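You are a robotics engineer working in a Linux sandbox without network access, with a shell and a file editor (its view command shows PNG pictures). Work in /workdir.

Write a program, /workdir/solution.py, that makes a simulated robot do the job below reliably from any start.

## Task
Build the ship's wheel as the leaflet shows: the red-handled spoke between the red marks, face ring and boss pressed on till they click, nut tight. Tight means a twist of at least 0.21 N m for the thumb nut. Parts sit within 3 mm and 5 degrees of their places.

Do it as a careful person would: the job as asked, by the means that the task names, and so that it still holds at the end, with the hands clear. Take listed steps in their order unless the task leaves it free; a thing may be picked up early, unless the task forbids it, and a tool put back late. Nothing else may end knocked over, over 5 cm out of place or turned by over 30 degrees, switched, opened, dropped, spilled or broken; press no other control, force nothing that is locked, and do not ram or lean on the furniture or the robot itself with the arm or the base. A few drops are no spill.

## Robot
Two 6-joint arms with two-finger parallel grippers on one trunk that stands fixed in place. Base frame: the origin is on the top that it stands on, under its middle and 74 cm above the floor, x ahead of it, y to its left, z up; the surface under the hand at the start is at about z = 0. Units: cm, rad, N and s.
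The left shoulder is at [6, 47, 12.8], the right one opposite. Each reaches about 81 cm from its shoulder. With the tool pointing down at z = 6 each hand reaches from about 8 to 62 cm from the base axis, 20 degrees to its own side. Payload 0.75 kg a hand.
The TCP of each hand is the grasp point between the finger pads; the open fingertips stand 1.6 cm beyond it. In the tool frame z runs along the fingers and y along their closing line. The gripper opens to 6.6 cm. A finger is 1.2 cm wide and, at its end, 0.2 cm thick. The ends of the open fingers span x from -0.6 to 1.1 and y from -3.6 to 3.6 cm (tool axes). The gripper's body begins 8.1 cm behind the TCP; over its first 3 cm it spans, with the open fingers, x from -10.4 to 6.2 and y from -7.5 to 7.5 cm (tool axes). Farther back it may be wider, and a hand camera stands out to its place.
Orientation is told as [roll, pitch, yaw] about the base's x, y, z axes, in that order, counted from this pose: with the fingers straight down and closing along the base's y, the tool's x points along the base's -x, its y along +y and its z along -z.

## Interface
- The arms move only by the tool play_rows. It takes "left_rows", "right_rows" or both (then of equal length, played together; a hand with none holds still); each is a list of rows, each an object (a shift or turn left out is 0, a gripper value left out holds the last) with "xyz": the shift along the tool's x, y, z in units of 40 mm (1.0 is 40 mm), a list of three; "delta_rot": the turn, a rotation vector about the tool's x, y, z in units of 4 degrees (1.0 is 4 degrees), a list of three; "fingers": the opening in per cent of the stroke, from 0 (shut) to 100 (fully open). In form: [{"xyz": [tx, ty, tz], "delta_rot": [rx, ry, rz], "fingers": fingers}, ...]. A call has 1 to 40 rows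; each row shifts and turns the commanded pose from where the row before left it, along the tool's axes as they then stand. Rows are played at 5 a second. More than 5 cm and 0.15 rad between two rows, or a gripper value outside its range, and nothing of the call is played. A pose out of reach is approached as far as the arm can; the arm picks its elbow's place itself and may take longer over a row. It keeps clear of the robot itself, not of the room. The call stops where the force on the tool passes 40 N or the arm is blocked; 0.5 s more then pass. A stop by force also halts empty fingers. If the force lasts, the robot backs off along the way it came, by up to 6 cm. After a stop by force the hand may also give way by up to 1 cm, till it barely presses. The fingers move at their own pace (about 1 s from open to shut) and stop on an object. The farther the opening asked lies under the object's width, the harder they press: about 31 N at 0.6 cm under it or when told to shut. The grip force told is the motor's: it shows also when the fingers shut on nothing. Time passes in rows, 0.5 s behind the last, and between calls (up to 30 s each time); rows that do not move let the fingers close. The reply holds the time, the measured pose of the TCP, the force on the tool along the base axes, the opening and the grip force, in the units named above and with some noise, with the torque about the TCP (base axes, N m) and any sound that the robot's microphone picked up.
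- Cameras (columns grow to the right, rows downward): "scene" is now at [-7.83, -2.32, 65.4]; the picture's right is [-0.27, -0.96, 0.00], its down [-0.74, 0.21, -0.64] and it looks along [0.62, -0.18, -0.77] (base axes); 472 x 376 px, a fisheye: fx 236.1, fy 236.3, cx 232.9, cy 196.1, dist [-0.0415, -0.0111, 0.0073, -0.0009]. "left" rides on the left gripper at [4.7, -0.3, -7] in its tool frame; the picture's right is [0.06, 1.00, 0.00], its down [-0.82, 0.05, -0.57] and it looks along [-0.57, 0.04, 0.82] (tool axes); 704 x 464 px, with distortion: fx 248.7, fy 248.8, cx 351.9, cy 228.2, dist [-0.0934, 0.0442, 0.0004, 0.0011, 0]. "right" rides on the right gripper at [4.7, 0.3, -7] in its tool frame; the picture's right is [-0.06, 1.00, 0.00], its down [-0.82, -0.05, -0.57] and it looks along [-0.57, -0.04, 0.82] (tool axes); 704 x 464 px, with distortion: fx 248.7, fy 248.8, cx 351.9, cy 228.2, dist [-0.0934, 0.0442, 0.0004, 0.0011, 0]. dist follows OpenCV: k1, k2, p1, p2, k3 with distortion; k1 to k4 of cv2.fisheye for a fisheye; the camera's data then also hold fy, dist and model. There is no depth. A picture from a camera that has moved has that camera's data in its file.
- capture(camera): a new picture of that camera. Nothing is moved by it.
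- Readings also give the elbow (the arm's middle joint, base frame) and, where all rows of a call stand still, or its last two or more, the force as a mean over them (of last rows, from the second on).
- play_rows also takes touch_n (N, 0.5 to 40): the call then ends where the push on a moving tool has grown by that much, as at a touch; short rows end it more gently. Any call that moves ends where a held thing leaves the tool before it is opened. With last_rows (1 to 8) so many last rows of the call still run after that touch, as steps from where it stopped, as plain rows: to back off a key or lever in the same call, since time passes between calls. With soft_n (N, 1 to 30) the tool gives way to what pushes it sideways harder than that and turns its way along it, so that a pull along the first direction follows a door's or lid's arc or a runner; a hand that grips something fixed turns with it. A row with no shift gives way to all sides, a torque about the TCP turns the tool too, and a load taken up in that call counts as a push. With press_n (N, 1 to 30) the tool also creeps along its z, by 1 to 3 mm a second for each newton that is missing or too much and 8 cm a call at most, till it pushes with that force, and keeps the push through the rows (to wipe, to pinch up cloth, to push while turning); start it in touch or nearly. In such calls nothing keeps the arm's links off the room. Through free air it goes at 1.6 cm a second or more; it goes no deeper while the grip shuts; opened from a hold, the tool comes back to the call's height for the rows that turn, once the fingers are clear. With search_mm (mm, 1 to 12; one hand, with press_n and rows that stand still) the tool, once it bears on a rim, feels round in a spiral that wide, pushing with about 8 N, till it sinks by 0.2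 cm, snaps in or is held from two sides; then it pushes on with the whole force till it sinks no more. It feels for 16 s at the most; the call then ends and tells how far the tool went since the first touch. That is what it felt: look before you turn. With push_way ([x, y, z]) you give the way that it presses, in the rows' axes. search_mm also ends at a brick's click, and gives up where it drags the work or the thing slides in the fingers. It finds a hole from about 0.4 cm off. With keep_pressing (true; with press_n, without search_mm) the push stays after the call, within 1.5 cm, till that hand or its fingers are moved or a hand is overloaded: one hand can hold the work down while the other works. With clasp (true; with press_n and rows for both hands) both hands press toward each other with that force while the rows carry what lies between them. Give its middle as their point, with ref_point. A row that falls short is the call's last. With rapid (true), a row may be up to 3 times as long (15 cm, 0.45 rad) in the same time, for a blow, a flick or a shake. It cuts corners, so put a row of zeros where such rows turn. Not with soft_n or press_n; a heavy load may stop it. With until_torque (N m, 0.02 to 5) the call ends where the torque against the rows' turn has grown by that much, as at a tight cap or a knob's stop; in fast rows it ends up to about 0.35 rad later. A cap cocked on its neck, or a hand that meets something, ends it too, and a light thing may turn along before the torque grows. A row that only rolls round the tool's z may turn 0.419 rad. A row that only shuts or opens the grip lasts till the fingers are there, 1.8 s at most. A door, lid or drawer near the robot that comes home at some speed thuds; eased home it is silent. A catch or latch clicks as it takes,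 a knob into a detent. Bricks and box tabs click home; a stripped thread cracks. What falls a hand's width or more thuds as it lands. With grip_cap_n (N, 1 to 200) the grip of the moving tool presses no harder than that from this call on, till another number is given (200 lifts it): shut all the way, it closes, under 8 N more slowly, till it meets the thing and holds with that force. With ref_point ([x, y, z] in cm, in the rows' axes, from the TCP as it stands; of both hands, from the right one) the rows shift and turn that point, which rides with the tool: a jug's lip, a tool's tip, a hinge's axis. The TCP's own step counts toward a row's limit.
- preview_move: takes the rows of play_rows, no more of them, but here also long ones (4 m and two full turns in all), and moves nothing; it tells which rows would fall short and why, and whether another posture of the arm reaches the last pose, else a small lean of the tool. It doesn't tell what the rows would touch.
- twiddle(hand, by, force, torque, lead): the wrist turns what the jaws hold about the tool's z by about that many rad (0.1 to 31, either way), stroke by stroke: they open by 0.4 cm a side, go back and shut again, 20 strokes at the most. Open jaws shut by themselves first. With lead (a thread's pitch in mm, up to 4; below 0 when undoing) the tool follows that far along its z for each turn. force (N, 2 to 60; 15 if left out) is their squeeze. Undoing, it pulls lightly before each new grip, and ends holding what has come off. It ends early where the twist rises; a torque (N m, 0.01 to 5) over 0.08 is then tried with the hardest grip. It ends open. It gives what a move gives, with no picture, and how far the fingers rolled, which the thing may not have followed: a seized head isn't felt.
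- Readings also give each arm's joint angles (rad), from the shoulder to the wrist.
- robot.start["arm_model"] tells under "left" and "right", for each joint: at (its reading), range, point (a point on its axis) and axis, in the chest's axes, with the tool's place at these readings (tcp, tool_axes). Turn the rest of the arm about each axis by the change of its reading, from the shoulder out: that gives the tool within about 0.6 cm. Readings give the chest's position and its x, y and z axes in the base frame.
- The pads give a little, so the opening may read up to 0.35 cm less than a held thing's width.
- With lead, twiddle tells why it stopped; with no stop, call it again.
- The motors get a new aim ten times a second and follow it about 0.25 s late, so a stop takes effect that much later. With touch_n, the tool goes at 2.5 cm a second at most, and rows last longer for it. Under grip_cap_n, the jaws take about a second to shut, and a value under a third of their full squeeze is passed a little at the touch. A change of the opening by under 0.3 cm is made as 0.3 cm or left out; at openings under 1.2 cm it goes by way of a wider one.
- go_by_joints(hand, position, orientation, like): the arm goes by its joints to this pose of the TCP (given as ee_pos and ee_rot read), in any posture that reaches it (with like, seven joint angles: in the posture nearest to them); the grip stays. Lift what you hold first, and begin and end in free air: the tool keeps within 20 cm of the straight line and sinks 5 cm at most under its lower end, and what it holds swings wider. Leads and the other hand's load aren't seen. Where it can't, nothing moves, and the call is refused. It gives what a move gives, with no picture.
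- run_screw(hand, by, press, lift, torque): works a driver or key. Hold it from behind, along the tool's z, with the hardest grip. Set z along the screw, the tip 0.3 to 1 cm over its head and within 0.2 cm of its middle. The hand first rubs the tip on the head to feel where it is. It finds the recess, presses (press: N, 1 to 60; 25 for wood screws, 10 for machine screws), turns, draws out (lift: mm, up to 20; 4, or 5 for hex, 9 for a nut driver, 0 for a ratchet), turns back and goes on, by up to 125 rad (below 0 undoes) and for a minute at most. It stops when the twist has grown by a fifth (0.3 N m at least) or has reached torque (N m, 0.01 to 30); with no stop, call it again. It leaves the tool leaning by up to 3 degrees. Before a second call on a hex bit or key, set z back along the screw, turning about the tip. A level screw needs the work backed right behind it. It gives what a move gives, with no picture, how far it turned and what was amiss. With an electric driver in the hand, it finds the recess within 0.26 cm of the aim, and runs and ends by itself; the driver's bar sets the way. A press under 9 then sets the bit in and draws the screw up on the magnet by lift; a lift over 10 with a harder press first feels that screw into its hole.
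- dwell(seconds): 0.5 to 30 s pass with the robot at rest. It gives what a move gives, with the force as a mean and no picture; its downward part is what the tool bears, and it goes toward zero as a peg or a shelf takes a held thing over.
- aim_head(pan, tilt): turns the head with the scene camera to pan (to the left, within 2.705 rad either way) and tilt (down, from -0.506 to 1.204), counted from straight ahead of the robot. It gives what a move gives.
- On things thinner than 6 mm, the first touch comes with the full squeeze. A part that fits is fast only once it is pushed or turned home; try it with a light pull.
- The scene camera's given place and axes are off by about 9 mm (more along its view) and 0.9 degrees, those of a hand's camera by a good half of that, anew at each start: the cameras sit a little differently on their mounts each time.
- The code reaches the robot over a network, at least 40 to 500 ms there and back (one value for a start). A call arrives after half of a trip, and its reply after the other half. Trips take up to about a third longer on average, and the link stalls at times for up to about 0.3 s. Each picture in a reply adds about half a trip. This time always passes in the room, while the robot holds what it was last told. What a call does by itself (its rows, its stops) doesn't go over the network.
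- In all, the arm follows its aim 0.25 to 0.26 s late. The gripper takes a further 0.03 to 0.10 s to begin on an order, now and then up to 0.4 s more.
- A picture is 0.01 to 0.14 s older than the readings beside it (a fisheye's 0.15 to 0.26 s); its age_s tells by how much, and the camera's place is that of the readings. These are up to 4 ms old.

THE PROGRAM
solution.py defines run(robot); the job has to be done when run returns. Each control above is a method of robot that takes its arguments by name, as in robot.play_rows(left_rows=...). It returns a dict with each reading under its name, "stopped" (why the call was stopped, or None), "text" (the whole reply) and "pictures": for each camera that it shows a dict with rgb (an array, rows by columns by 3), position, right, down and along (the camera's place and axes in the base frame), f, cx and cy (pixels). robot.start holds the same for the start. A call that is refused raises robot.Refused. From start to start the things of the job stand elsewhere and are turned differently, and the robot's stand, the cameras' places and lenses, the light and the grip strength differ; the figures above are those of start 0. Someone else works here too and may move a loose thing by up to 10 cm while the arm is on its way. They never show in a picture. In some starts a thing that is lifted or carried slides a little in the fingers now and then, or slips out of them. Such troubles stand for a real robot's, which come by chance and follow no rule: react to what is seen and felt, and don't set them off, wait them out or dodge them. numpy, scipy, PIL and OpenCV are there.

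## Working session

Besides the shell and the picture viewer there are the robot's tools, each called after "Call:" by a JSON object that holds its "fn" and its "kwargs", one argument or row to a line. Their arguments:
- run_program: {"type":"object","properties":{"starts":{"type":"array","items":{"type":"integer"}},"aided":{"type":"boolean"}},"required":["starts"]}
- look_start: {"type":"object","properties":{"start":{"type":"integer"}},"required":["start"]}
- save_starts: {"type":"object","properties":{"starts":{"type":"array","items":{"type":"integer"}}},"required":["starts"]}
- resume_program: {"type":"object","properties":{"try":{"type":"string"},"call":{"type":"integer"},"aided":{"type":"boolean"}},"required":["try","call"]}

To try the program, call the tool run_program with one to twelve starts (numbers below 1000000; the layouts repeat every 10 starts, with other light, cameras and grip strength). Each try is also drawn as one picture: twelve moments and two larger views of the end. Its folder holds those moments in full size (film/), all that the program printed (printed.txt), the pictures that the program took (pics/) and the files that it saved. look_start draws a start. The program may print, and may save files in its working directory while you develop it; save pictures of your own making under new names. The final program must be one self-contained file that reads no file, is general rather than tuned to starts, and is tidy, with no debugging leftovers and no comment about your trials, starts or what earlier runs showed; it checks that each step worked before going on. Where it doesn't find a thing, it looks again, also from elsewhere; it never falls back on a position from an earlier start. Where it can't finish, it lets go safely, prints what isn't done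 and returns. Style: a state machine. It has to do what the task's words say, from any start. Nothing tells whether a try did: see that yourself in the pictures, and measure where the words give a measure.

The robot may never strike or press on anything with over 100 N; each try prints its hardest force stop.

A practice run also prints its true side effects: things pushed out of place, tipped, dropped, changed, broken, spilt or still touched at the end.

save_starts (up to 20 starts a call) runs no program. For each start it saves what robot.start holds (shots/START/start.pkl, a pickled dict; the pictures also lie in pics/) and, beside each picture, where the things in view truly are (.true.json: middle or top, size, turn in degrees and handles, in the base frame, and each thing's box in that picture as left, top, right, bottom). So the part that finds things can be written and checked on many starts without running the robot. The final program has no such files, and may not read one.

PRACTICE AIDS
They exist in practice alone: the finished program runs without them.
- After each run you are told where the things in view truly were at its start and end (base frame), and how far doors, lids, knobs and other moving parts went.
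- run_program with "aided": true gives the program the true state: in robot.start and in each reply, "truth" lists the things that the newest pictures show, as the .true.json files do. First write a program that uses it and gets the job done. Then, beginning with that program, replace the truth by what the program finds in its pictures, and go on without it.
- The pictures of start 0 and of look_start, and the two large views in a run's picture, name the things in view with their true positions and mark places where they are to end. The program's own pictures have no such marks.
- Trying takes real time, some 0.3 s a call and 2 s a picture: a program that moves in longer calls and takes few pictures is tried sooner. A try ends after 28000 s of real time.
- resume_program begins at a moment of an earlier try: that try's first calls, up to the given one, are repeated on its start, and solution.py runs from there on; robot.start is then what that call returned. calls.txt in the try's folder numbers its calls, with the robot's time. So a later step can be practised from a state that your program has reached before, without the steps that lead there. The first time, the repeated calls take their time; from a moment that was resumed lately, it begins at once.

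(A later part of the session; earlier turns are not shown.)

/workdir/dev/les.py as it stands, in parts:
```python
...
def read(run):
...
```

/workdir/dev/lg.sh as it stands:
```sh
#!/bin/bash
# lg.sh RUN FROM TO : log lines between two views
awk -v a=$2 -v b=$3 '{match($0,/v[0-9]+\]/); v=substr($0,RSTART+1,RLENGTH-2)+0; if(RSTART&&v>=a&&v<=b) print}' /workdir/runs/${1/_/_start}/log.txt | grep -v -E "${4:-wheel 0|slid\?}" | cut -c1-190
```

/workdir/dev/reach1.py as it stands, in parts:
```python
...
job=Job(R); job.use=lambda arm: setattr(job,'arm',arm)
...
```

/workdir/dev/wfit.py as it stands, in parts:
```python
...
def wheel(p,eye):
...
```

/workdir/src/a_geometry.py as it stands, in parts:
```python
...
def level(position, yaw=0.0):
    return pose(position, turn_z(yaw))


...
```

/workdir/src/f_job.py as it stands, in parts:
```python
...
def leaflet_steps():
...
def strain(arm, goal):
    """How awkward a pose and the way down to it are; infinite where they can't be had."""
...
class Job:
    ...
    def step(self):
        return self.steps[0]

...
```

```bash
cd /workdir && cat src/d_parts.py src/c_models.py
```

```text
# ---------------------------------------------------------------- finding the parts

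class Part:
    """A kind of thing: its shape, and the colours that it shows at given points (probes).

    It is looked for at the given heights, by the edges at the height of its face, on a grid of that cell.
    least is the share of its outline that has to be found.
    """
    DOUBT = (1, 1, 1, 0.05, 0.05, 0.001)
    SIDES = [pose()]
    LEANS = [pose(rotation=turn(0.25 * heading(k * PI / 3))) for k in range(6)]
    SWINGS = np.arange(-4, 5) * 0.1
    YAWS = (0,)

    def __init__(self, name, shape, probes, face, heights=(0.6, 4), cell=0.15, least=0.55):
        self.name, self.shape, self.probes = name, shape, probes
        self.face, self.heights, self.cell, self.least = face, heights, cell, least

    def looks_right(self, view, frame):
        """Whether the colours are right, as far as they are in sight."""
        seen = [(test, view.colours(carry(frame, points))) for points, test in self.probes]
        return all(len(colours) == 0 or test(colours).mean() > 0.45 for test, colours in seen)

    def shows_colours(self, view, frame):
        return all(len(view.colours(carry(frame, points))) > len(points) / 3 for points, _ in self.probes)

    def confirms(self, view, fit):
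        return fit.good(self.least) and -0.6 < fit.pose[2, 3] < 9 and self.looks_right(view, fit.pose)

    def fit(self, view, guesses, reach):
        return best_fit(view, self.shape, guesses, self.DOUBT, reach)

    def locate(self, view, guess, reach):
        """Fits the part about a guess whose distance and tilt are in doubt."""
        def about(frames):
            return self.fit(view, [shifted(frame, farther * unit(frame[:3, 3] - view.eye))
                                   for frame in frames for farther in (0, -0.5, 0.5, -1, 1)], reach)

        fit = max((about([guess @ side]) for side in self.SIDES), key=Fit.merit)
        for frames in ([levelled(fit.pose)], [levelled(guess) @ side @ lean for side in self.SIDES for lean in self.LEANS]):
            if frames and fit.good(0.25) and not fit.good(0.8):
                other = about(frames)
                fit = other if other.merit() > 1.07 * fit.merit() else fit
        return fit

    def in_fingers(self, view, tool, held, play):
        """Fits the part in the fingers; where it doesn't look as before, it is searched for as if it had slid."""
        fit = fit_outline(view, self.shape, tool @ held, play)
        if fit.good(0.85):
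            return fit
        slid = [tool @ pose((0, 0, 1 + drop), turn([0, angle, 0])) @ pose((0, 0, -1)) @ held
                for drop in (0, -0.4, 0.4) for angle in self.SWINGS]
        other = self.fit(view, slid, 30)
        between_fingers = abs((inv(tool) @ other.pose - held)[1, 3]) < 0.3
        if DEBUG: DEBUG.log("  slid?", fit.quality, other.quality, DEBUG.mm(offset(fit.pose, other.pose)))  #DBG
        return other if between_fingers and other.merit() > 1.15 * fit.merit() and other.good() else fit

    def sweep(self, view, middle, half, height, count):
        """The places on a level plane at which the picture looks most like this part."""
        plane = pose((middle[0], middle[1], height + self.face))
        colours, seen, places = view.laid_onto(plane, half, self.cell)
        border = int(10 / self.cell) + 2
        size = len(seen)
        maps = np.pad(edge_maps(colours) * seen, ((0, 0), (border, border), (border, border)))
        shades = [np.pad(cv2.GaussianBlur((test(colours) * seen).astype(np.float32), (0, 0), 1), border)
                  for _, test in self.probes]
        outline = self.shape.outline(np.array([0.5, 0, 500]))
        outline = outline[np.abs(outline[:, 2] - self.face) < 0.35]
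        outline = outline[::1 + len(outline) // 70]

        def mean_at(layers, points):
            cells = (points[:, :2] / self.cell).round().astype(int) + border
            return sum(layer[y:y + size, x:x + size] for layer, (x, y) in zip(layers, cells)) / len(cells)

        best, yaws = np.zeros((size, size), np.float32), np.zeros((size, size))
        for yaw in self.YAWS:
            turned = level((0, 0, 0), yaw)
            edges = moved(turned, outline)
            score = 2 * mean_at([maps[b] for b in direction_bins(np.cross(edges[:, 3:], UP))], edges)
            for shade, (points, _) in zip(shades, self.probes):
                score += mean_at([shade] * len(points), carry(turned, points)) / len(shades)
            yaws[score > best], best = yaw, np.maximum(best, score)
        found = []
        for _ in range(count):
            cell = np.unravel_index(best.argmax(), best.shape)
            found.append(level(carry(plane, places[cell]) - self.face * UP, yaws[cell]))
            best[norm(places - places[cell], axis=-1) < 1.2] = 0
        return found

    def find_all(self, view, middle, half, wanted):
        """Fits of the parts of this kind that lie about the middle, in places that are wanted."""
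        fits = []
        for height in self.heights:
            guesses = []
            for guess in self.sweep(view, middle, half, height, 40):
                if (len(guesses) < 4 and wanted(guess) and self.looks_right(view, guess)
                        and not any(self.overlap(guess, other) for other in guesses)):
                    guesses.append(guess)
            fits += [fit for fit in (self.locate(view, guess, 6) for guess in guesses)
                     if self.confirms(view, fit) and self.shows_colours(view, fit.pose) and wanted(fit.pose)]
            if any(fit.good(0.75) for fit in fits):
                break
        return fits

    def overlap(self, one, other):
        return norm((one - other)[:2, 3]) < self.shape.radius


class Spoke(Part):
    DOUBT = (1, 1, 1, 0.001, 0.05, 0.1)
    SIDES = [pose(), level((5.2, 0, 0), PI)]
    LEANS = [nudge((0, 0, 0, 0, slope, 0)) for slope in (0.2, -0.2, 0.4, -0.4)]
    YAWS = np.arange(0, 2 * PI, 0.07)

    def __init__(self, name, handle_colour):
        shank, handle = (line_edge((start, 0, 0.2), (end, 0, 0.2), 9)[:, :3] + np.outer([-0.3, 0, 0.3] * 3, (0, 1, 0))
                         for start, end in ((-4, 4.6), (5, 9)))
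        super().__init__(name, SPOKE_SHAPE, [(shank, is_spoke_wood), (handle, handle_colour)], 0, (2.3, 0.9, 4))

    def overlap(self, one, other):
        middle = carry(inv(one) @ other, (2.6, 0, 0))
        return abs(middle[0] - 2.6) < 8 and abs(middle[1]) < 0.9 and abs(one[:3, 0] @ other[:3, 0]) > 0.97


class Boss(Part):
    """A dome's outline doesn't show how it leans."""
    DOUBT = (1, 1, 1, 0.003, 0.003, 0.001)
    LEANS, SWINGS = [], [0]


class Ring(Part):
    """The ring's edges lie close together, so its eyelets are found first."""
    DOUBT = (1, 1, 1, 0.1, 0.1, 0.2)

    def locate(self, view, guess, reach):
        return self.fit(view, [guess], reach)

    def fit(self, view, guesses, reach):
        guess, cell = guesses[0], 0.06
        plane = guess @ pose(EYELETS[0][2] * UP)
        colours, seen, places = view.laid_onto(plane, 11, cell)
        radius = np.hypot(*np.mgrid[-12:13, -12:13]) * cell
        pattern = -1.5 * (radius < 0.27) + ((radius > 0.33) & (radius < 0.53)) - 0.3 * (radius > 0.61)
        match = np.pad(cv2.matchTemplate(np.log(colours[..., 1] + 20), pattern.astype(np.float32),
                                         cv2.TM_CCOEFF_NORMED), 12) * seen
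        peaks = (match > 0.5) & (match == cv2.dilate(match, np.ones((15, 15))))
        peaks &= np.abs(norm(places, axis=-1) - WheelShape.PIN_CIRCLE) < 1.3
        spots, strengths = places[peaks], match[peaks] ** 3
        if len(spots) < 2:
            return Fit(guess)
        angles = bearing(spots.T)
        agreement = (np.abs(wrap(angles - angles[:, None], PI / 2)) < 0.2) * strengths
        yaw = wrap(angles[agreement.sum(1).argmax()], PI / 2)
        guess = guess @ level((0, 0, 0), yaw)
        near = [(np.abs(wrap(angles - yaw - k * PI / 2)) < 0.2) * strengths for k in range(4)]
        eyelets = [eyelet for eyelet, weights in zip(EYELETS, near) if weights.any()]
        pixels = view.project(carry(plane, [spots[weights.argmax()] for weights in near if weights.any()]))
        if len(eyelets) < 2:
            return Fit(guess)
        change = least_squares(lambda six: np.r_[2 * (view.project(carry(guess @ nudge(six), eyelets)) - pixels).ravel(),
                                                 six / self.DOUBT], np.zeros(6), loss="soft_l1").x
        return fit_outline(view, self.shape, guess @ nudge(change), self.DOUBT, (2, 2, 2))


SPOKE = Spoke("spoke", is_spoke_wood)
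RED_SPOKE = Spoke("red-handled spoke", is_red)
RING = Ring("face ring", RING_SHAPE, [(circle(8.5, 1.2), is_dark_wood)], 1.1, (1.2, 3.6), cell=0.25)
PLATE = Part("hub plate", PLATE_SHAPE, [(circle(1.6, 1, 12), is_brass)], 0.95)
NUT = Part("thumb nut", NUT_SHAPE, [(circle(0.95, 1, 12), is_grey)], 1, cell=0.1)
BOSS = Boss("boss", BOSS_SHAPE, [(circle(0.7, 1.55, 12), is_red)], 0.9, cell=0.12, least=0.75)


class Wheel(Part):
    """The wheel back, with what has been put on it."""
    MARKS = np.array([(x, y, 3.25) for x in (7.8, 8.5, 9.1) for y in (-1.7, -1.1, 1.1, 1.7)]
                     + [(x, 0, 3.0) for x in (11, 12, 13)])

    def __init__(self, parts=()):
        super().__init__("wheel back", WheelShape(parts), [(circle(8.5, 3.25), is_dark_wood), (circle(5.2, 2.3), is_blue)],
                         3.25, cell=0.3)

    def follow(self, view, guess):
        """Fits the wheel near where it was."""
        spread = (1, 1, 1, 0.05, 0.05, 0.05)
        fit = fit_outline(view, self.shape, guess, spread)
        if fit.good(0.7):
            return fit
        return max(fit, best_fit(view, self.shape, [guess], spread, 20), key=lambda one: one.quality)

    def find(self, view, middle, yaw=None):
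        """Fits the wheel wherever it lies about the middle; the red marks or the red handle tell its turn."""
        middle = self.sweep(view, middle, 16, 0, 1)[0][:3, 3]
        guesses = [level(middle + height * UP, yaw) for yaw in np.arange(9) * PI / 36 for height in (-1.2, 0, 1.2)]
        fits = [fit_outline(view, self.shape, guess, (2, 2, 2, 0.1, 0.1, 0.1), (10, 8, 6, 4, 3, 2))
                for guess in search_outline(view, self.shape, guesses, 12, 4)]
        frame = max(fits, key=lambda one: one.quality, default=Fit(guesses[0])).pose
        turns = [frame @ level((0, 0, 0), k * PI / 4) for k in range(8)]
        red = [is_red(view.colours(carry(one, self.MARKS))).sum() for one in turns]
        if max(red) >= 2:
            return self.follow(view, turns[np.argmax(red)])
        if yaw is not None:
            return self.follow(view, min(turns, key=lambda one: abs(wrap(bearing(one[:, 0]) - yaw))))
        return Fit(frame)


# ---------------------------------------------------------------- shapes

def line_edge(start, end, count):
    start, end = np.array(start, float), np.array(end, float)
    shares = np.arange(1, count + 1)[:, None] / (count + 1)
    return np.c_[start + shares * (end - start), np.tile(unit(end - start), (count, 1))]


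def arc_edge(radius, height, count, start=0.0, end=2 * PI, middle=(0, 0)):
    angles = start + (end - start) * (np.arange(count) + 0.5) / count
    cos, sin = np.cos(angles), np.sin(angles)
    return np.c_[middle[0] + radius * cos, middle[1] + radius * sin, np.full(count, height), -sin, cos, 0 * cos]


def circle(radius, height, count=24):
    return arc_edge(radius, height, count)[:, :3]


def moved(frame, outline):
    return np.c_[carry(frame, outline[:, :3]), outline[:, 3:] @ frame[:3, :3].T]


def unobstructed(outline, eye, filled, distances):
    """The part of an outline from which the way to the eye is free."""
    ways = outline[:, None, :3] + distances[:, None] * unit(eye - outline[:, :3])[:, None]
    return outline[~filled(ways).any(1)]


class Turned:
    """A shape turned about the z of its lathe frame, given by its section (radius, height).

    Its outline is made of its creases (circles), the given further edges and, where it is smooth, its silhouette.
    """
    CELL = 0.02

    def __init__(self, section, creases, spacing, smooth=False, further=(), lathe=np.eye(4)):
        self.section, self.lathe = np.array(section, float), lathe
        self.radius, self.height = self.section.max(0)
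        self.fixed = np.vstack([arc_edge(r, z, max(12, int(2 * PI * r / spacing))) for r, z in creases] + list(further))
        solid = np.zeros((int(self.height / self.CELL) + 9, int(self.radius / self.CELL) + 9), np.uint8)
        both_sides = np.vstack([self.section, self.section[::-1] * [-1, 1]]) if smooth else self.section
        cv2.fillPoly(solid, [(both_sides / self.CELL + [0, 4]).round().astype(np.int32)], 1)
        self.solid = cv2.erode(solid, np.ones((5, 5), np.uint8)).astype(bool)
        self.skin = np.zeros((0, 4))
        for start, end in zip(self.section[:-1], self.section[1:]):
            if smooth and end[1] > start[1]:
                count = max(1, round(norm(end - start) / spacing))
                places = start + (np.arange(count)[:, None] + 0.5) / count * (end - start)
                normals = np.tile(unit(end - start)[::-1] * [1, -1], (count, 1))
                self.skin = np.vstack([self.skin, np.c_[places, normals]])

    def filled(self, points):
        points = carry(inv(self.lathe), points)
        rows = np.clip(points[..., 2] / self.CELL + 4.5, 0, len(self.solid) - 1)
        columns = np.minimum(np.hypot(points[..., 0], points[..., 1]) / self.CELL + 0.5, self.solid.shape[1] - 1)
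        return self.solid[rows.astype(int), columns.astype(int)]

    def outline(self, eye):
        edges, spot = [self.fixed], carry(inv(self.lathe), eye)
        r, z, outward, upward = self.skin.T
        cosine = (r + upward / outward * (z - spot[2])) / max(norm(spot[:2]), 1e-6)
        for side in (1, -1):
            angles = bearing(spot) + side * np.arccos(np.clip(cosine, -1, 1))
            points = np.c_[r * np.cos(angles), r * np.sin(angles), z]
            normals = np.c_[outward * np.cos(angles), outward * np.sin(angles), upward]
            edges.append(np.c_[points, unit(np.cross(normals, spot - points))][np.abs(cosine) < 1])
        return unobstructed(moved(self.lathe, np.vstack(edges)), eye, self.filled, np.geomspace(0.08, 3, 16))


class Dome(Turned):
    """A convex turned shape without creases: its outline is its silhouette."""

    def __init__(self, section):
        super().__init__(section, section[1:2], 0.2, smooth=True)
        self.cloud = np.vstack([circle(r, z, 48) for r, z in section])

    def outline(self, eye):
        towards = unit(self.cloud.mean(0) - eye)
        outward = circle(1, 0, 64) @ turn_between(-UP, towards).T
        rays = (self.cloud - eye) / ((self.cloud - eye) @ towards)[:, None]
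        return np.c_[self.cloud[(rays @ outward.T).argmax(0)], np.cross(outward, towards)]


class WheelShape:
    """The wheel back and the parts (shape, place) that are on it; x runs along the slot between the red marks.

    The edges of the parts that centre themselves count as the wheel's. The spokes have play, so they only hide edges.
    """
    OUTER, INNER, HUB, POST, BASE, SLOT = 9.6, 7.43, 3.0, 1.2, 10.0, 0.65
    TOP, SLOT_FLOOR, FLOOR, STUD_TOP, PIN_TOP, PIN_CIRCLE = 3.25, 2.07, 1.13, 6.0, 4.1, 8.52
    PITCH = PI / 4
    PIN = Turned([(0, 0), (0.285, 0), (0.285, 0.7), (0.2, 0.85), (0, 0.85)], [(0.285, 0)], 0.15, smooth=True)
    STUD = Turned([(0, 0), (0.4, 0), (0.4, 2.55), (0.3, 2.7), (0, 2.7)], [(0.4, 0), (0.3, 2.7)], 0.2, smooth=True)

    def __init__(self, parts=()):
        half = self.PITCH / 2
        edges = [arc_edge(self.INNER, self.FLOOR, 10, -half, half), arc_edge(self.HUB, self.FLOOR, 4, -half, half),
                 arc_edge(self.HUB, self.TOP, 3, half - 0.1, half + 0.1),
                 arc_edge(self.HUB, self.SLOT_FLOOR, 3, -0.15, 0.15),
                 arc_edge(self.POST, self.TOP + 0.07, 3, -half, half), arc_edge(self.BASE, -0.1, 5, -half, half)]
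        for radius in () if any(shape is RING_SHAPE for shape, _ in parts) else (self.OUTER, self.INNER):
            gap = np.arcsin((self.SLOT + 0.15) / radius)
            edges += [arc_edge(radius, self.TOP, 12, gap, self.PITCH - gap),
                      arc_edge(radius, self.SLOT_FLOOR, 2, -0.04, 0.04)]
        for y in (self.SLOT, -self.SLOT):
            edges += [line_edge((self.INNER, y, self.TOP), (self.OUTER, y, self.TOP), 7),
                      line_edge((self.INNER, y, self.SLOT_FLOOR), (self.OUTER, y, self.SLOT_FLOOR), 4),
                      line_edge((1.6, y, self.TOP), (self.HUB - 0.1, y, self.TOP), 4)]
        self.fixed = np.vstack([moved(level((0, 0, 0), k * self.PITCH), np.vstack(edges)) for k in range(8)])
        pins = [self.PIN_CIRCLE * heading(half + k * PI / 2) + self.TOP * UP for k in range(4)]
        self.pieces = [(self.PIN, pose(pin)) for pin in pins] + [(self.STUD, pose((0, 0, 3.3)))]
        self.pieces += [(shape, place) for shape, place in parts if shape is not SPOKE_SHAPE]
        self.spokes = [(shape, place) for shape, place in parts if shape is SPOKE_SHAPE]
        self.recent = (np.full(3, np.inf), None)

    def filled(self, points):
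        radius = np.hypot(points[..., 0], points[..., 1])
        aside = np.abs(radius * np.sin(wrap(np.arctan2(points[..., 1], points[..., 0]), self.PITCH)))
        raised = (radius < self.HUB - 0.03) | ((radius > self.INNER + 0.03) & (radius < self.OUTER - 0.03))
        slotted = (aside < self.SLOT + 0.03) & (radius > self.POST - 0.03)
        floor = np.where(radius < self.BASE - 0.03, self.FLOOR, -1)
        result = points[..., 2] < np.where(raised, np.where(slotted, self.SLOT_FLOOR, self.TOP), floor)
        for shape, place in self.pieces + self.spokes:
            result |= shape.filled(carry(inv(place), points))
        return result

    def outline(self, eye):
        if norm(eye - self.recent[0]) > 0.3:
            edges = [moved(place, shape.outline(carry(inv(place), eye))[::3 if shape in (PLATE_SHAPE, NUT_SHAPE) else 1])
                     for shape, place in self.pieces]
            distances = np.r_[0.1, 0.2, np.arange(0.35, 6, 0.3)]
            self.recent = (eye, unobstructed(np.vstack([self.fixed] + edges), eye, self.filled, distances))
        return self.recent[1]


EYELETS = [WheelShape.PIN_CIRCLE * heading(k * PI / 2) + 1.27 * UP for k in range(4)]
SPOKE_SHAPE = Turned(
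    [(0, 0), (0.54, 0), (0.56, 1.95), (0.72, 2.23), (0.71, 2.46), (0.51, 2.79), (0.6, 3.34), (0.72, 4.03),
     (0.58, 4.86), (0.51, 5.35), (0.73, 5.68), (0.72, 5.81), (0.55, 6.09), (0.56, 8.75), (0.73, 8.75), (0.73, 9.11),
     (0.45, 9.55), (0.57, 10.34), (0.68, 11.31), (0.73, 12.06), (0.64, 12.8), (0.36, 13.26), (0, 13.26)],
    [(0.54, 0), (0.73, 8.75), (0.36, 13.26)], 0.15, smooth=True, lathe=pose((-4.03, 0, 0), turn([0, PI / 2, 0])))
RING_SHAPE = Turned(
    [(7.4, 0), (9.6, 0), (9.6, 0.9), (9.3, 1.2), (7.7, 1.2), (7.4, 0.9), (7.4, 0)],
    [(9.6, 0), (7.4, 0), (9.6, 0.9), (7.4, 0.9), (9.3, 1.2), (7.7, 1.2)], 0.6,
    further=[arc_edge(radius, eyelet[2], 10, middle=eyelet) for eyelet in EYELETS for radius in (0.335, 0.575)])
PLATE_SHAPE = Turned([(0.445, 0), (2.8, 0), (2.8, 0.78), (2.6, 1), (0.445, 1), (0.445, 0)],
                     [(2.8, 0), (2.8, 0.78), (2.6, 1), (0.445, 1), (0.445, 0)], 0.15)
NUT_SHAPE = Turned([(0.4, 0), (1.48, 0), (1.48, 1), (0.4, 1), (0.4, 0)],
                   [(1.48, 0), (1.48, 1), (0.4, 1), (0.4, 0)], 0.12)
BOSS_SHAPE = Dome([(0, 0), (1.3, 0), (1.3, 0.92), (1.14, 1.26), (0.9, 1.51), (0.455, 1.665), (0, 1.715)])
```

```bash
cd /workdir && cat src/a_geometry.py src/b_view.py; cat dev/debug.py; cat dev/reach1.py
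```

```text
"""Builds the ship's wheel: spokes, face ring, hub plate, thumb nut and boss.

The parts are found by fitting models of their edges to the pictures. The same fits calibrate each
arm and its camera. A state machine takes the leaflet's steps in order and checks each of them.
Lengths are in cm, angles in rad; a pose is a 4 x 4 matrix, in the base frame unless named otherwise.
"""
from copy import copy
from dataclasses import dataclass
from functools import cached_property
from itertools import product

import cv2
import numpy as np
from numpy.linalg import inv, norm
from scipy.optimize import least_squares
from scipy.spatial.transform import Rotation

PI = np.pi
UP = np.array([0.0, 0.0, 1.0])
DOWNWARD = np.diag([-1.0, 1.0, -1.0])


class Trouble(Exception):
    """A step did not go as planned."""


class PartLost(Trouble):
    """The part to be taken is not where it was thought to be."""


class WheelLost(Trouble):
    """The wheel is not where it was."""


# ---------------------------------------------------------------- geometry

def pose(position=(0, 0, 0), rotation=np.eye(3)):
    result = np.eye(4)
    result[:3, :3], result[:3, 3] = rotation, position
    return result


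def turn(vector):
    return cv2.Rodrigues(np.array(vector, float))[0]


def turn_z(angle):
    return turn([0, 0, angle])


def turn_vector(rotation):
    return Rotation.from_matrix(rotation).as_rotvec()


def nudge(six):
    return pose(six[:3], turn(six[3:6]))


def shifted(frame, shift):
    return pose(shift) @ frame


def lifted(frame, height):
    return shifted(frame, max(0, height - frame[2, 3]) * UP)


def difference(goal, now):
    """Shift and turn, along the base axes, that lead from one pose to another."""
    return np.r_[goal[:3, 3] - now[:3, 3], turn_vector(goal[:3, :3] @ now[:3, :3].T)]


def offset(place, frame):
    """Shift and turn of a frame from a place, along the place's axes."""
    away = inv(place) @ frame
    return np.r_[away[:3, 3], turn_vector(away[:3, :3])]


def carry(frame, points):
    return np.asarray(points) @ frame[:3, :3].T + frame[:3, 3]


def unit(vectors):
    return vectors / np.maximum(norm(vectors, axis=-1, keepdims=True), 1e-9)


def heading(angle):
    return np.array([np.cos(angle), np.sin(angle), 0.0])


def bearing(vector):
    return np.arctan2(vector[1], vector[0])


def wrap(angle, period=2 * PI):
    return (angle + period / 2) % period - period / 2


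def turn_between(start, end):
    axis = np.cross(start, end)
    return turn(unit(axis) * np.arctan2(norm(axis), np.dot(start, end)))


def level(position, yaw=0.0):
    return pose(position, turn_z(yaw))


def levelled(frame):
    return level(frame[:3, 3], bearing(frame[:, 0]))


def tilt(frame):
    return np.arccos(np.clip(frame[2, 2], -1, 1))


def tool_axes(yaw, pitch=0.0):
    """Fingers down, the camera looking along yaw; a positive pitch makes it look more steeply down."""
    return turn_z(yaw) @ turn([0, pitch, 0]) @ DOWNWARD


def slopes(function, at, step=1e-4):
    value = function(at)
    return value, np.array([(function(at + step * e) - value) / step for e in np.eye(len(at))]).T


# ---------------------------------------------------------------- colours

def tints(colours):
    """The logarithms of red over green and of green over blue."""
    logs = np.log(colours + 12)
    return logs[..., 0] - logs[..., 1], logs[..., 1] - logs[..., 2]


def is_glaring(colours):
    return colours[..., 0] > 240


def is_red(colours):
    red, yellow = tints(colours)
    return red - yellow > np.where(is_glaring(colours), 0.15, np.where(red > 0.5, 0.45, np.inf))


def is_dark_wood(colours):
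    return tints(colours)[0] > 0.17


def is_spoke_wood(colours):
    """Redder than the pale wood of the rack or, in a glare, yellower."""
    red, yellow = tints(colours)
    return ((red > 0.33) | (is_glaring(colours) & (yellow > 0.34))) & ~is_red(colours)


def is_blue(colours):
    return tints(colours)[1] < -0.1


def is_brass(colours):
    return (tints(colours)[1] > 0.42) | is_glaring(colours)


def is_grey(colours):
    return np.hypot(*tints(colours)) < 0.25


def without_cast(image):
    """Takes the camera's colour cast out of a picture, going by what is nearly grey in it."""
    colours = image[::4, ::4].reshape(-1, 3)
    grey = colours[is_grey(colours) & (colours.min(1) > 70) & (colours.max(1) < 240)]
    return image * np.median(grey[:, :1] / grey, axis=0) if len(grey) > 100 else image


# ---------------------------------------------------------------- pictures

class View:
    """A picture with its lens, its camera's pose and a mask of what is hidden in it."""

    def __init__(self, picture):
        self.image = without_cast(cv2.GaussianBlur(picture["rgb"].astype(np.float32), (0, 0), 0.7))
        self.size = np.array(self.image.shape[1::-1])
        self.focus = np.array([picture["f"], picture.get("fy", picture["f"])])
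        self.centre = np.array([picture["cx"], picture["cy"]])
        self.dist = np.array(picture.get("dist", np.zeros(5)), float)
        self.fisheye = picture.get("model") == "fisheye"
        axes = np.array([picture["right"], picture["down"], picture["along"]]).T
        self.pose = pose(picture["position"], Rotation.from_matrix(axes).as_matrix())
        self.hidden = np.zeros(self.image.shape[:2], np.uint8)
        self.tool = None

    @property
    def eye(self):
        return self.pose[:3, 3]

    @cached_property
    def edges(self):
        return edge_maps(self.image)

    def project(self, points):
        local = (points - self.eye) @ self.pose[:3, :3]
        flat = np.clip(local[..., :2] / np.maximum(local[..., 2:], 0.05), -8, 8)
        r2, k = (flat ** 2).sum(-1, keepdims=True), self.dist
        if self.fisheye:
            radius = np.sqrt(r2) + 1e-9
            angle = np.arctan(radius)
            bent = flat * angle * np.polyval([k[3], k[2], k[1], k[0], 1], angle ** 2) / radius
        else:
            x, y = flat[..., :1], flat[..., 1:]
            bent = flat * (1 + r2 * (k[0] + r2 * (k[1] + r2 * k[4])))
            bent += np.concatenate([2 * k[2] * x * y + k[3] * (r2 + 2 * x * x),
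                                    2 * k[3] * x * y + k[2] * (r2 + 2 * y * y)], -1)
        return bent * self.focus + self.centre

    def ray(self, pixel):
        """The direction in which a pixel looks."""
        flat = ((np.asarray(pixel, float) - self.centre) / self.focus).reshape(1, 1, 2)
        if self.fisheye:
            flat = cv2.fisheye.undistortPoints(flat, np.eye(3), self.dist)
        else:
            flat = cv2.undistortPointsIter(flat, np.eye(3), self.dist, None, None, (3, 30, 1e-8))
        return self.pose[:3, :3] @ unit(np.r_[flat.ravel(), 1])

    def sample(self, pixels, image=None):
        grid = np.clip(pixels, -9, 9999).reshape(len(pixels), -1, 2).astype(np.float32)
        values = cv2.remap(self.image if image is None else image, grid, None, cv2.INTER_LINEAR,
                           borderMode=cv2.BORDER_REPLICATE)
        return values.reshape(pixels.shape[:-1] + values.shape[2:])

    def shows(self, pixels):
        inside = np.all((pixels > 2) & (pixels < self.size - 3), -1)
        return inside & (self.sample(pixels, self.hidden) == 0)

    def colours(self, points):
        """The colours at those of the points that are in sight."""
        pixels = self.project(np.reshape(points, (-1, 3)))
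        return self.sample(pixels)[self.shows(pixels)]

    def hide(self, pixels, margin=3):
        corners = np.clip(pixels, -5000, 5000).round().astype(np.int32)
        cv2.fillPoly(self.hidden, [corners], 255)
        cv2.polylines(self.hidden, [corners], True, 255, 2 * margin + 1)

    def without(self, shape, frame):
        """The view with a turned shape masked, so that its edges are not taken for those of another."""
        masked, count = copy(self), 48 if shape.radius > 5 else 16
        masked.hidden = self.hidden.copy()
        circles = [self.project(carry(frame @ shape.lathe, circle(r, z, count))) for r, z in shape.section]
        for one, other in zip(circles[:-1], circles[1:]):
            for i in range(count):
                masked.hide(np.array([one[i - 1], one[i], other[i], other[i - 1]]), 2)
        return masked

    def laid_onto(self, frame, half, cell):
        """The picture laid onto the x-y plane of a frame: colours, what is in sight, and the cells' places there."""
        steps = np.arange(-half, half + cell / 2, cell)
        places = np.stack([*np.meshgrid(steps, steps), np.zeros((len(steps),) * 2)], -1)
        pixels = self.project(carry(frame, places))
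        return self.sample(pixels), self.shows(pixels), places

    def place_edges(self, frame, outline):
        """Pixels and normals of an outline (rows of point and tangent) that stands at frame."""
        pixels = self.project(carry(frame, outline[:, :3]))
        along = unit(self.project(carry(frame, outline[:, :3] + 0.01 * outline[:, 3:])) - pixels)
        return pixels, along[:, ::-1] * [1, -1]

    def find_edges(self, pixels, normals, reach, darker_ahead=False):
        """The likeliest edge on each normal: its pixel and its contrast."""
        steps = np.arange(-reach - 1.5, reach + 1.6, 0.5)
        line = pixels[:, None] + steps[:, None] * normals[:, None]
        beside = 1.2 * normals[:, None, ::-1] * [1, -1]
        colour = (self.sample(line - beside) + self.sample(line) + self.sample(line + beside)) / 3
        change = (colour[:, 3:-1] - colour[:, 1:-3] + colour[:, 4:] - colour[:, :-4]) / 3
        steps = steps[2:-2]
        strength = np.sqrt((change ** 2).mean(-1) + 3 * change.var(-1))
        if darker_ahead:
            strength *= change.sum(-1) < 0
        contrast = strength / (colour[:, 2:-2].mean(-1) + 30)
        peaks = (strength[:, 1:-1] >= strength[:, 2:]) & (strength[:, 1:-1] > strength[:, :-2])
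        score = peaks * np.sqrt(contrast[:, 1:-1]) * np.exp(-0.75 * (steps[1:-1] / reach) ** 2)
        each, best = np.arange(len(pixels)), score.argmax(1) + 1
        before, top, after = (strength[each, best + i] for i in (-1, 0, 1))
        shift = steps[best] + 0.5 * np.clip(0.5 * (before - after) / np.minimum(before - 2 * top + after, -1e-6),
                                            -0.5, 0.5)
        return pixels + shift[:, None] * normals, contrast[each, best] * (score.max(1) > 0)


class Fit:
    """A model's pose in a picture, the share of its outline found there, and the count of points in sight."""

    def __init__(self, frame, quality=0.0, count=0):
        self.pose, self.quality, self.count = frame, quality, count

    def good(self, quality=0.6, count=25):
        return self.quality >= quality and self.count >= count

    def merit(self):
        return self.quality * np.sqrt(self.count)


def edge_weights(contrast, misses, reach):
    return np.minimum(contrast / 0.08, 1) * (contrast > 0.015) / (1 + (misses / (0.3 * reach)) ** 2) ** 2


def fit_outline(view, model, guess, spread, reaches=(7, 5, 3, 2, 2)):
    """Moves a model onto the picture's edges. spread is the doubt of the guess, along its own axes."""
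    frame, firmness = guess, 1 / np.asarray(spread, float) ** 2
    for reach in reaches:
        outline = model.outline(carry(inv(frame), view.eye))
        pixels, normals = view.place_edges(frame, outline)
        seen = view.shows(pixels)
        if seen.sum() < 8:
            return Fit(guess)
        points, normals = outline[seen, :3], normals[seen]
        targets, contrast = view.find_edges(pixels[seen], normals, reach)
        for _ in range(3):
            misses, by_shift = slopes(
                lambda shift: ((view.project(carry(frame, points + shift)) - targets) * normals).sum(1), np.zeros(3))
            slope = np.c_[by_shift, np.cross(points, by_shift)]
            weights = edge_weights(contrast, misses, reach)
            frame = frame @ nudge(-np.linalg.solve(slope.T @ (slope * weights[:, None]) + np.diag(firmness),
                                                   slope.T @ (weights * misses) + firmness * offset(guess, frame)))
    found = (np.abs(misses) < 0.9) & (contrast > 0.02)
    if DEBUG: DEBUG.fit(view, frame, points, found, type(model).__name__)  #DBG
    return Fit(frame, found.mean(), len(found))


def edge_maps(image):
    """For each of eight directions, how clearly an edge with that normal passes each pixel (about 0 to 1)."""
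    level = np.log(cv2.GaussianBlur(image, (0, 0), 0.8) + 25)
    gx, gy = cv2.Sobel(level, -1, 1, 0) / 8, cv2.Sobel(level, -1, 0, 1) / 8
    xx, xy, yy = (4 * (a * b).mean(2) - 3 * a.mean(2) * b.mean(2) for a, b in ((gx, gx), (gx, gy), (gy, gy)))
    across = [np.minimum(np.sqrt(np.abs(c * c * xx + 2 * c * s * xy + s * s * yy)) / 0.06, 1).astype(np.float32)
              for c, s, _ in map(heading, np.arange(8) * PI / 8)]
    return np.array([cv2.GaussianBlur(across[i] - 0.7 * across[(i + 4) % 8], (0, 0), 1.3) for i in range(8)])


def direction_bins(normals):
    return np.round(bearing(normals.T) / PI * 8).astype(int) % 8


def search_outline(view, model, guesses, reach, keep=1):
    """Slides each guess across the picture by up to reach pixels; gives those that meet the most edges."""
    maps = np.pad(view.edges * (view.hidden == 0), ((0, 0), (reach, reach), (reach, reach)))
    results = []
    for guess in guesses:
        outline = model.outline(carry(inv(guess), view.eye))
        pixels, normals = view.place_edges(guess, outline[::1 + len(outline) // 250])
        seen = np.all((pixels > 0) & (pixels < view.size - 1), -1)
        if seen.sum() < 8:
            continue
        score = sum(maps[b, y:y + 2 * reach + 1:2, x:x + 2 * reach + 1:2]
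                    for b, (x, y) in zip(direction_bins(normals[seen]), pixels[seen].round().astype(int)))
        row, column = np.unravel_index(score.argmax(), score.shape)
        middle = pixels[seen].mean(0)
        start, end = view.ray(middle), view.ray(middle + [2 * column - reach, 2 * row - reach])
        swung = pose(view.eye, turn_between(start, end)) @ pose(-view.eye) @ guess
        results.append((score.max() / len(pixels), pose(swung[:3, 3], guess[:3, :3])))
    return [frame for _, frame in sorted(results, key=lambda result: -result[0])[:keep]]


def best_fit(view, model, guesses, spread, reach, keep=3):
    """Searches about the guesses, then fits the most promising of them."""
    fits = [fit_outline(view, model, frame, spread, (4, 3, 2, 2))
            for frame in search_outline(view, model, guesses, reach, keep)]
    return max(fits, key=Fit.merit, default=Fit(guesses[0]))
import pickle, time, os
np.set_printoptions(precision=3, suppress=True, linewidth=220)
class Spy:
    def __init__(s, robot):
        s.r = robot; s.start = robot.start; s.Refused = robot.Refused; s.n = 0; s.t = robot.start.get('time', 0); s.truth = robot.start.get('truth')
    def __getattr__(s, name):
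        def call(**k):
            brief = {a: (len(b) if a.endswith('rows') and isinstance(b, list) else b) for a, b in k.items() if a not in ('like', 'position', 'orientation')}
            try: r = getattr(s.r, name)(**k)
            except s.Refused as e:
                DEBUG.log('REFUSED', name, brief, e); raise
            s.n += 1; s.t = r.get('time', s.t); s.truth = r.get('truth') or s.truth
            if name == 'capture': s.rgb = r['pictures'][k['camera']]
            extra = {a: b for a, b in r.items() if not a.startswith(('left_', 'right_', 'chest', 'head', 'left joints', 'right joints')) and a not in ('time', 'text', 'pictures', 'truth', 'taken') and b is not None}
            h = k.get('hand') or ('left' if 'left_rows' in k else 'right')
            print(s.n, s.t, name, brief, *([r[h + '_ee_pos'], 'F', r[h + '_ft_force'], 'M', r[h + '_moment'], r[h + '_opening'], r[h + '_grip_force']] if h + '_ee_pos' in r else []), extra or '', file=DEBUG.calls, flush=True)
            extra.pop('stops so far', None)
            if extra: DEBUG.log('   >>', name, str(extra)[:300])
            return r
        return call
class Debug:
    def __init__(s):
        s.f = open('log.txt', 'w'); s.calls = open('mycalls.txt', 'w'); s.les = open('lessons.txt', 'w'); s.k = 0; s.robot = None; os.makedirs('v', exist_ok=True); s.pending = None
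    def wrap(s, robot):
        s.robot = Spy(robot); return s.robot
    def log(s, *a):
        print('[%d %.0f v%d]' % (s.robot.n, s.robot.t, s.k), *[np.round(x, 3) if isinstance(x, (float, np.floating)) else x for x in a], file=s.f, flush=True)
    def view(s, arm, view):
        s.flush(); s.k += 1; view.number = s.k; view.fits = []; pic = s.robot.rgb
        cv2.imwrite('v/%03d.jpg' % s.k, pic['rgb'][..., ::-1], [1, 95])
        s.pending = (view, dict({a: b for a, b in pic.items() if a != 'rgb'}, pose=view.pose.copy(), tool=view.tool, hidden=cv2.imencode('.png', view.hidden)[1], side=arm and arm.side, opening=arm and arm.opening, truth=s.robot.truth))
        s.flush()
    def flush(s):
        if s.pending: pickle.dump(dict(s.pending[1], fits=s.pending[0].fits), open('v/%03d.pkl' % s.pending[0].number, 'wb'))
    def fit(s, view, frame, points, found, name):
        if hasattr(view, 'fits'): view.fits.append((name, frame, view.project(carry(frame, points)).astype(np.float16), found))
    def step(s, arm, goal, change):
        print(s.robot.n, arm.side[0], (change * 1000).round(0), ((arm.joints - goal) * 1000).round(0), (10 * difference(arm.chain.forward(arm.joints), arm.chain.forward(goal))[:3]).round(1), '|', *goal.round(3), s.job.arm.opening, s.now, file=s.les, flush=True)
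    def true(s, name):
        return [t for t in (s.robot.truth or []) if t['name'] == name]
DEBUG = Debug()
def _mm(six): return np.r_[six[:3] * 10, np.degrees(six[3:])].round(1)
def _brief(part, step=None):
    name = {'boss': 'red boss', 'red-handled spoke': 'red handled spoke'}.get(part.name, part.name); w = DEBUG.true('wheel back')
    T = DEBUG.true(name)
    if name == 'spoke' and w: T = [t for t in T if norm(np.subtract(t['centre'], w[0]['centre'])) < 13 and abs(wrap(np.radians(t['yaw'] - w[0]['yaw']) - bearing((step or DEBUG.job.step).place[:, 0]))) < .35]
    return ' '.join('T%s %d/%d' % (np.round(np.array(t['centre']) - ([*w[0]['centre'][:2], 0] if w and name != 'wheel back' else 0), 1).tolist(), t['yaw'], t['tilt']) for t in T)
def _state(job, state):
    DEBUG.job = job; DEBUG.now = state.__name__; DEBUG.log('==', state.__name__, job.part.name if job.steps else '', len(job.steps), job.arm.side)
DEBUG.mm, DEBUG.brief, DEBUG.state = _mm, _brief, _state
def _trouble(job, trouble):
    DEBUG.log('!! TROUBLE', trouble)
    try:
        r = job.robot.r.capture(camera='scene'); DEBUG.robot.n += 1
        cv2.imwrite('v/%03d_scene.jpg' % DEBUG.k, r['pictures']['scene']['rgb'][..., ::-1], [1, 95])
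        name = {'boss': 'red boss', 'red-handled spoke': 'red handled spoke'}.get(job.part.name, job.part.name)
        DEBUG.log('   truth', [(t['centre'], t['yaw'], t['tilt']) for t in r.get('truth') or [] if t['name'] in (name, 'wheel back')])
    except Exception as e: DEBUG.log('   no scene', e)
DEBUG.trouble = _trouble
import pickle,time
exec(open('/workdir/solution.py').read().split('import pickle, time, os')[0]); DEBUG=None
np.set_printoptions(precision=2, suppress=True, linewidth=200)
class R: start=pickle.load(open('/workdir/shots/0/start.pkl','rb'))
job=Job(R); job.use=lambda arm: setattr(job,'arm',arm)
def plan(k,lying,wheel):
    job.steps=leaflet_steps()[k:]; job.take_up_step(); job.wheel_at=dict.fromkeys(job.arms,wheel); job.arm=job.arms[int(k<8)]; job.lying=lying
    try: job.plan_grasp()
    except Trouble as e: return None
    g=job.lying@job.grasp; c,pl=job.best_place(job.arm,job.grasp,g,{})
    t=wheel@pl@job.grasp
    return job.arm.side[0], round(strain(job.arm,g),2), g[:3,2], round(bearing(-g[:,0]),2), round(c,2), t[:3,2], job.arm.chain.unfold(job.arm.solve(g))[1][2]
if __name__=='__main__':
    W=level((24.2,.2,0),.3)
    t=time.time()
    for p in ((20.1,-49.1),(19,-47),(18,-47),(17,-45),(22,-40),(15,-33)): print('plate',p,plan(9,level((*p,.9)),W))
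    print(time.time()-t)
    for y in (20,43,51): 
        for k in (0,2,4,6): print('spoke',y,k,plan(k,level((28.5,y,2.3),0),W))
    print(time.time()-t)
    for w in ((28.5,-6.9),(35,-7),(42,-3),(16,-8),(28,17)):
        W=level((*w,0),.3); print(w,[ (lambda r:r and r[4])(plan(k,level((28.5,35,2.3) if k<8 else (32,-35,1),0),W)) for k in range(12)])
```

```bash
cd /workdir && export OMP_NUM_THREADS=1 OPENBLAS_NUM_THREADS=1 && cat > dev/reach2.py <<'E'
exec(open('/workdir/dev/reach1.py').read().split("if __name__")[0])
R_,L_=job.arms
# ring place feasibility map
steps=leaflet_steps()
def best(step,arm,wheel):
    b=np.inf
    for a in step.turns:
        for g,c in step.grasps:
            for roll in step.rolls[:1]:
                b=min(b,c+strain(arm,wheel@step.place@level((0,0,0),a)@g))
    return b
for k,name in ((8,'ring'),(9,'plate'),(11,'boss')):
    print(name)
    for y in (18,14,10,6,2,-2,-6,-10):
        print('%4d'%y,' '.join('%4.1f/%4.1f'%tuple(best(steps[k],arm,level((x,y,0),.3)) for arm in (R_,L_)) for x in (12,16,20,25,30,35,40,44)))
E
time python3 dev/reach2.py; dev/lg.sh 025_44 1 12 | head -60; grep -n "ring" runs/025_start44/log.txt | head -30
```

```text
Still running in the background as job /tmp/bash_jobs.1000/d93eb91218ce (pid 6176).
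```

View /workdir/runs/025_start44/film.png

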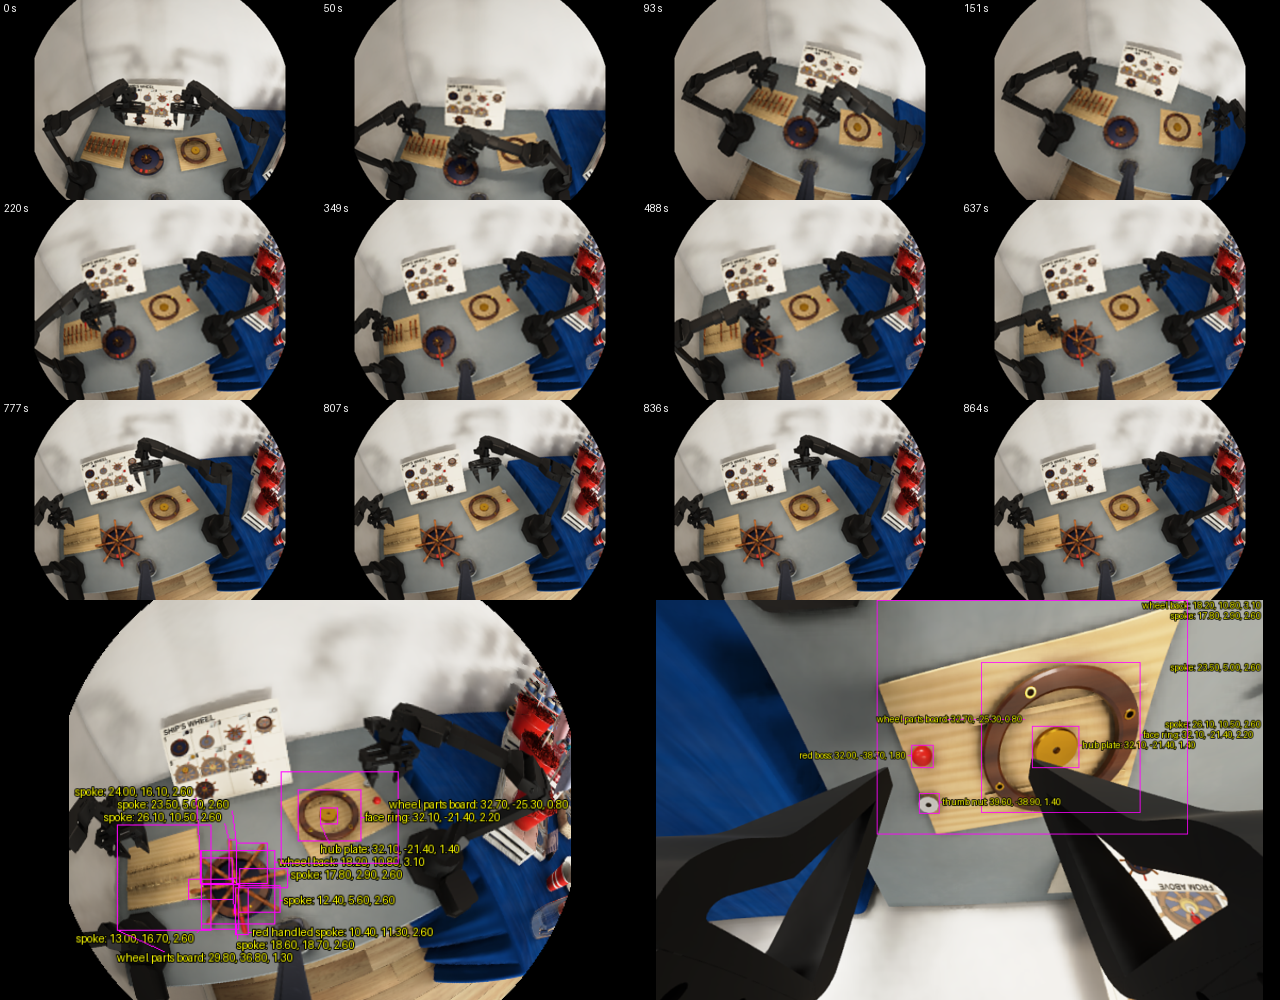

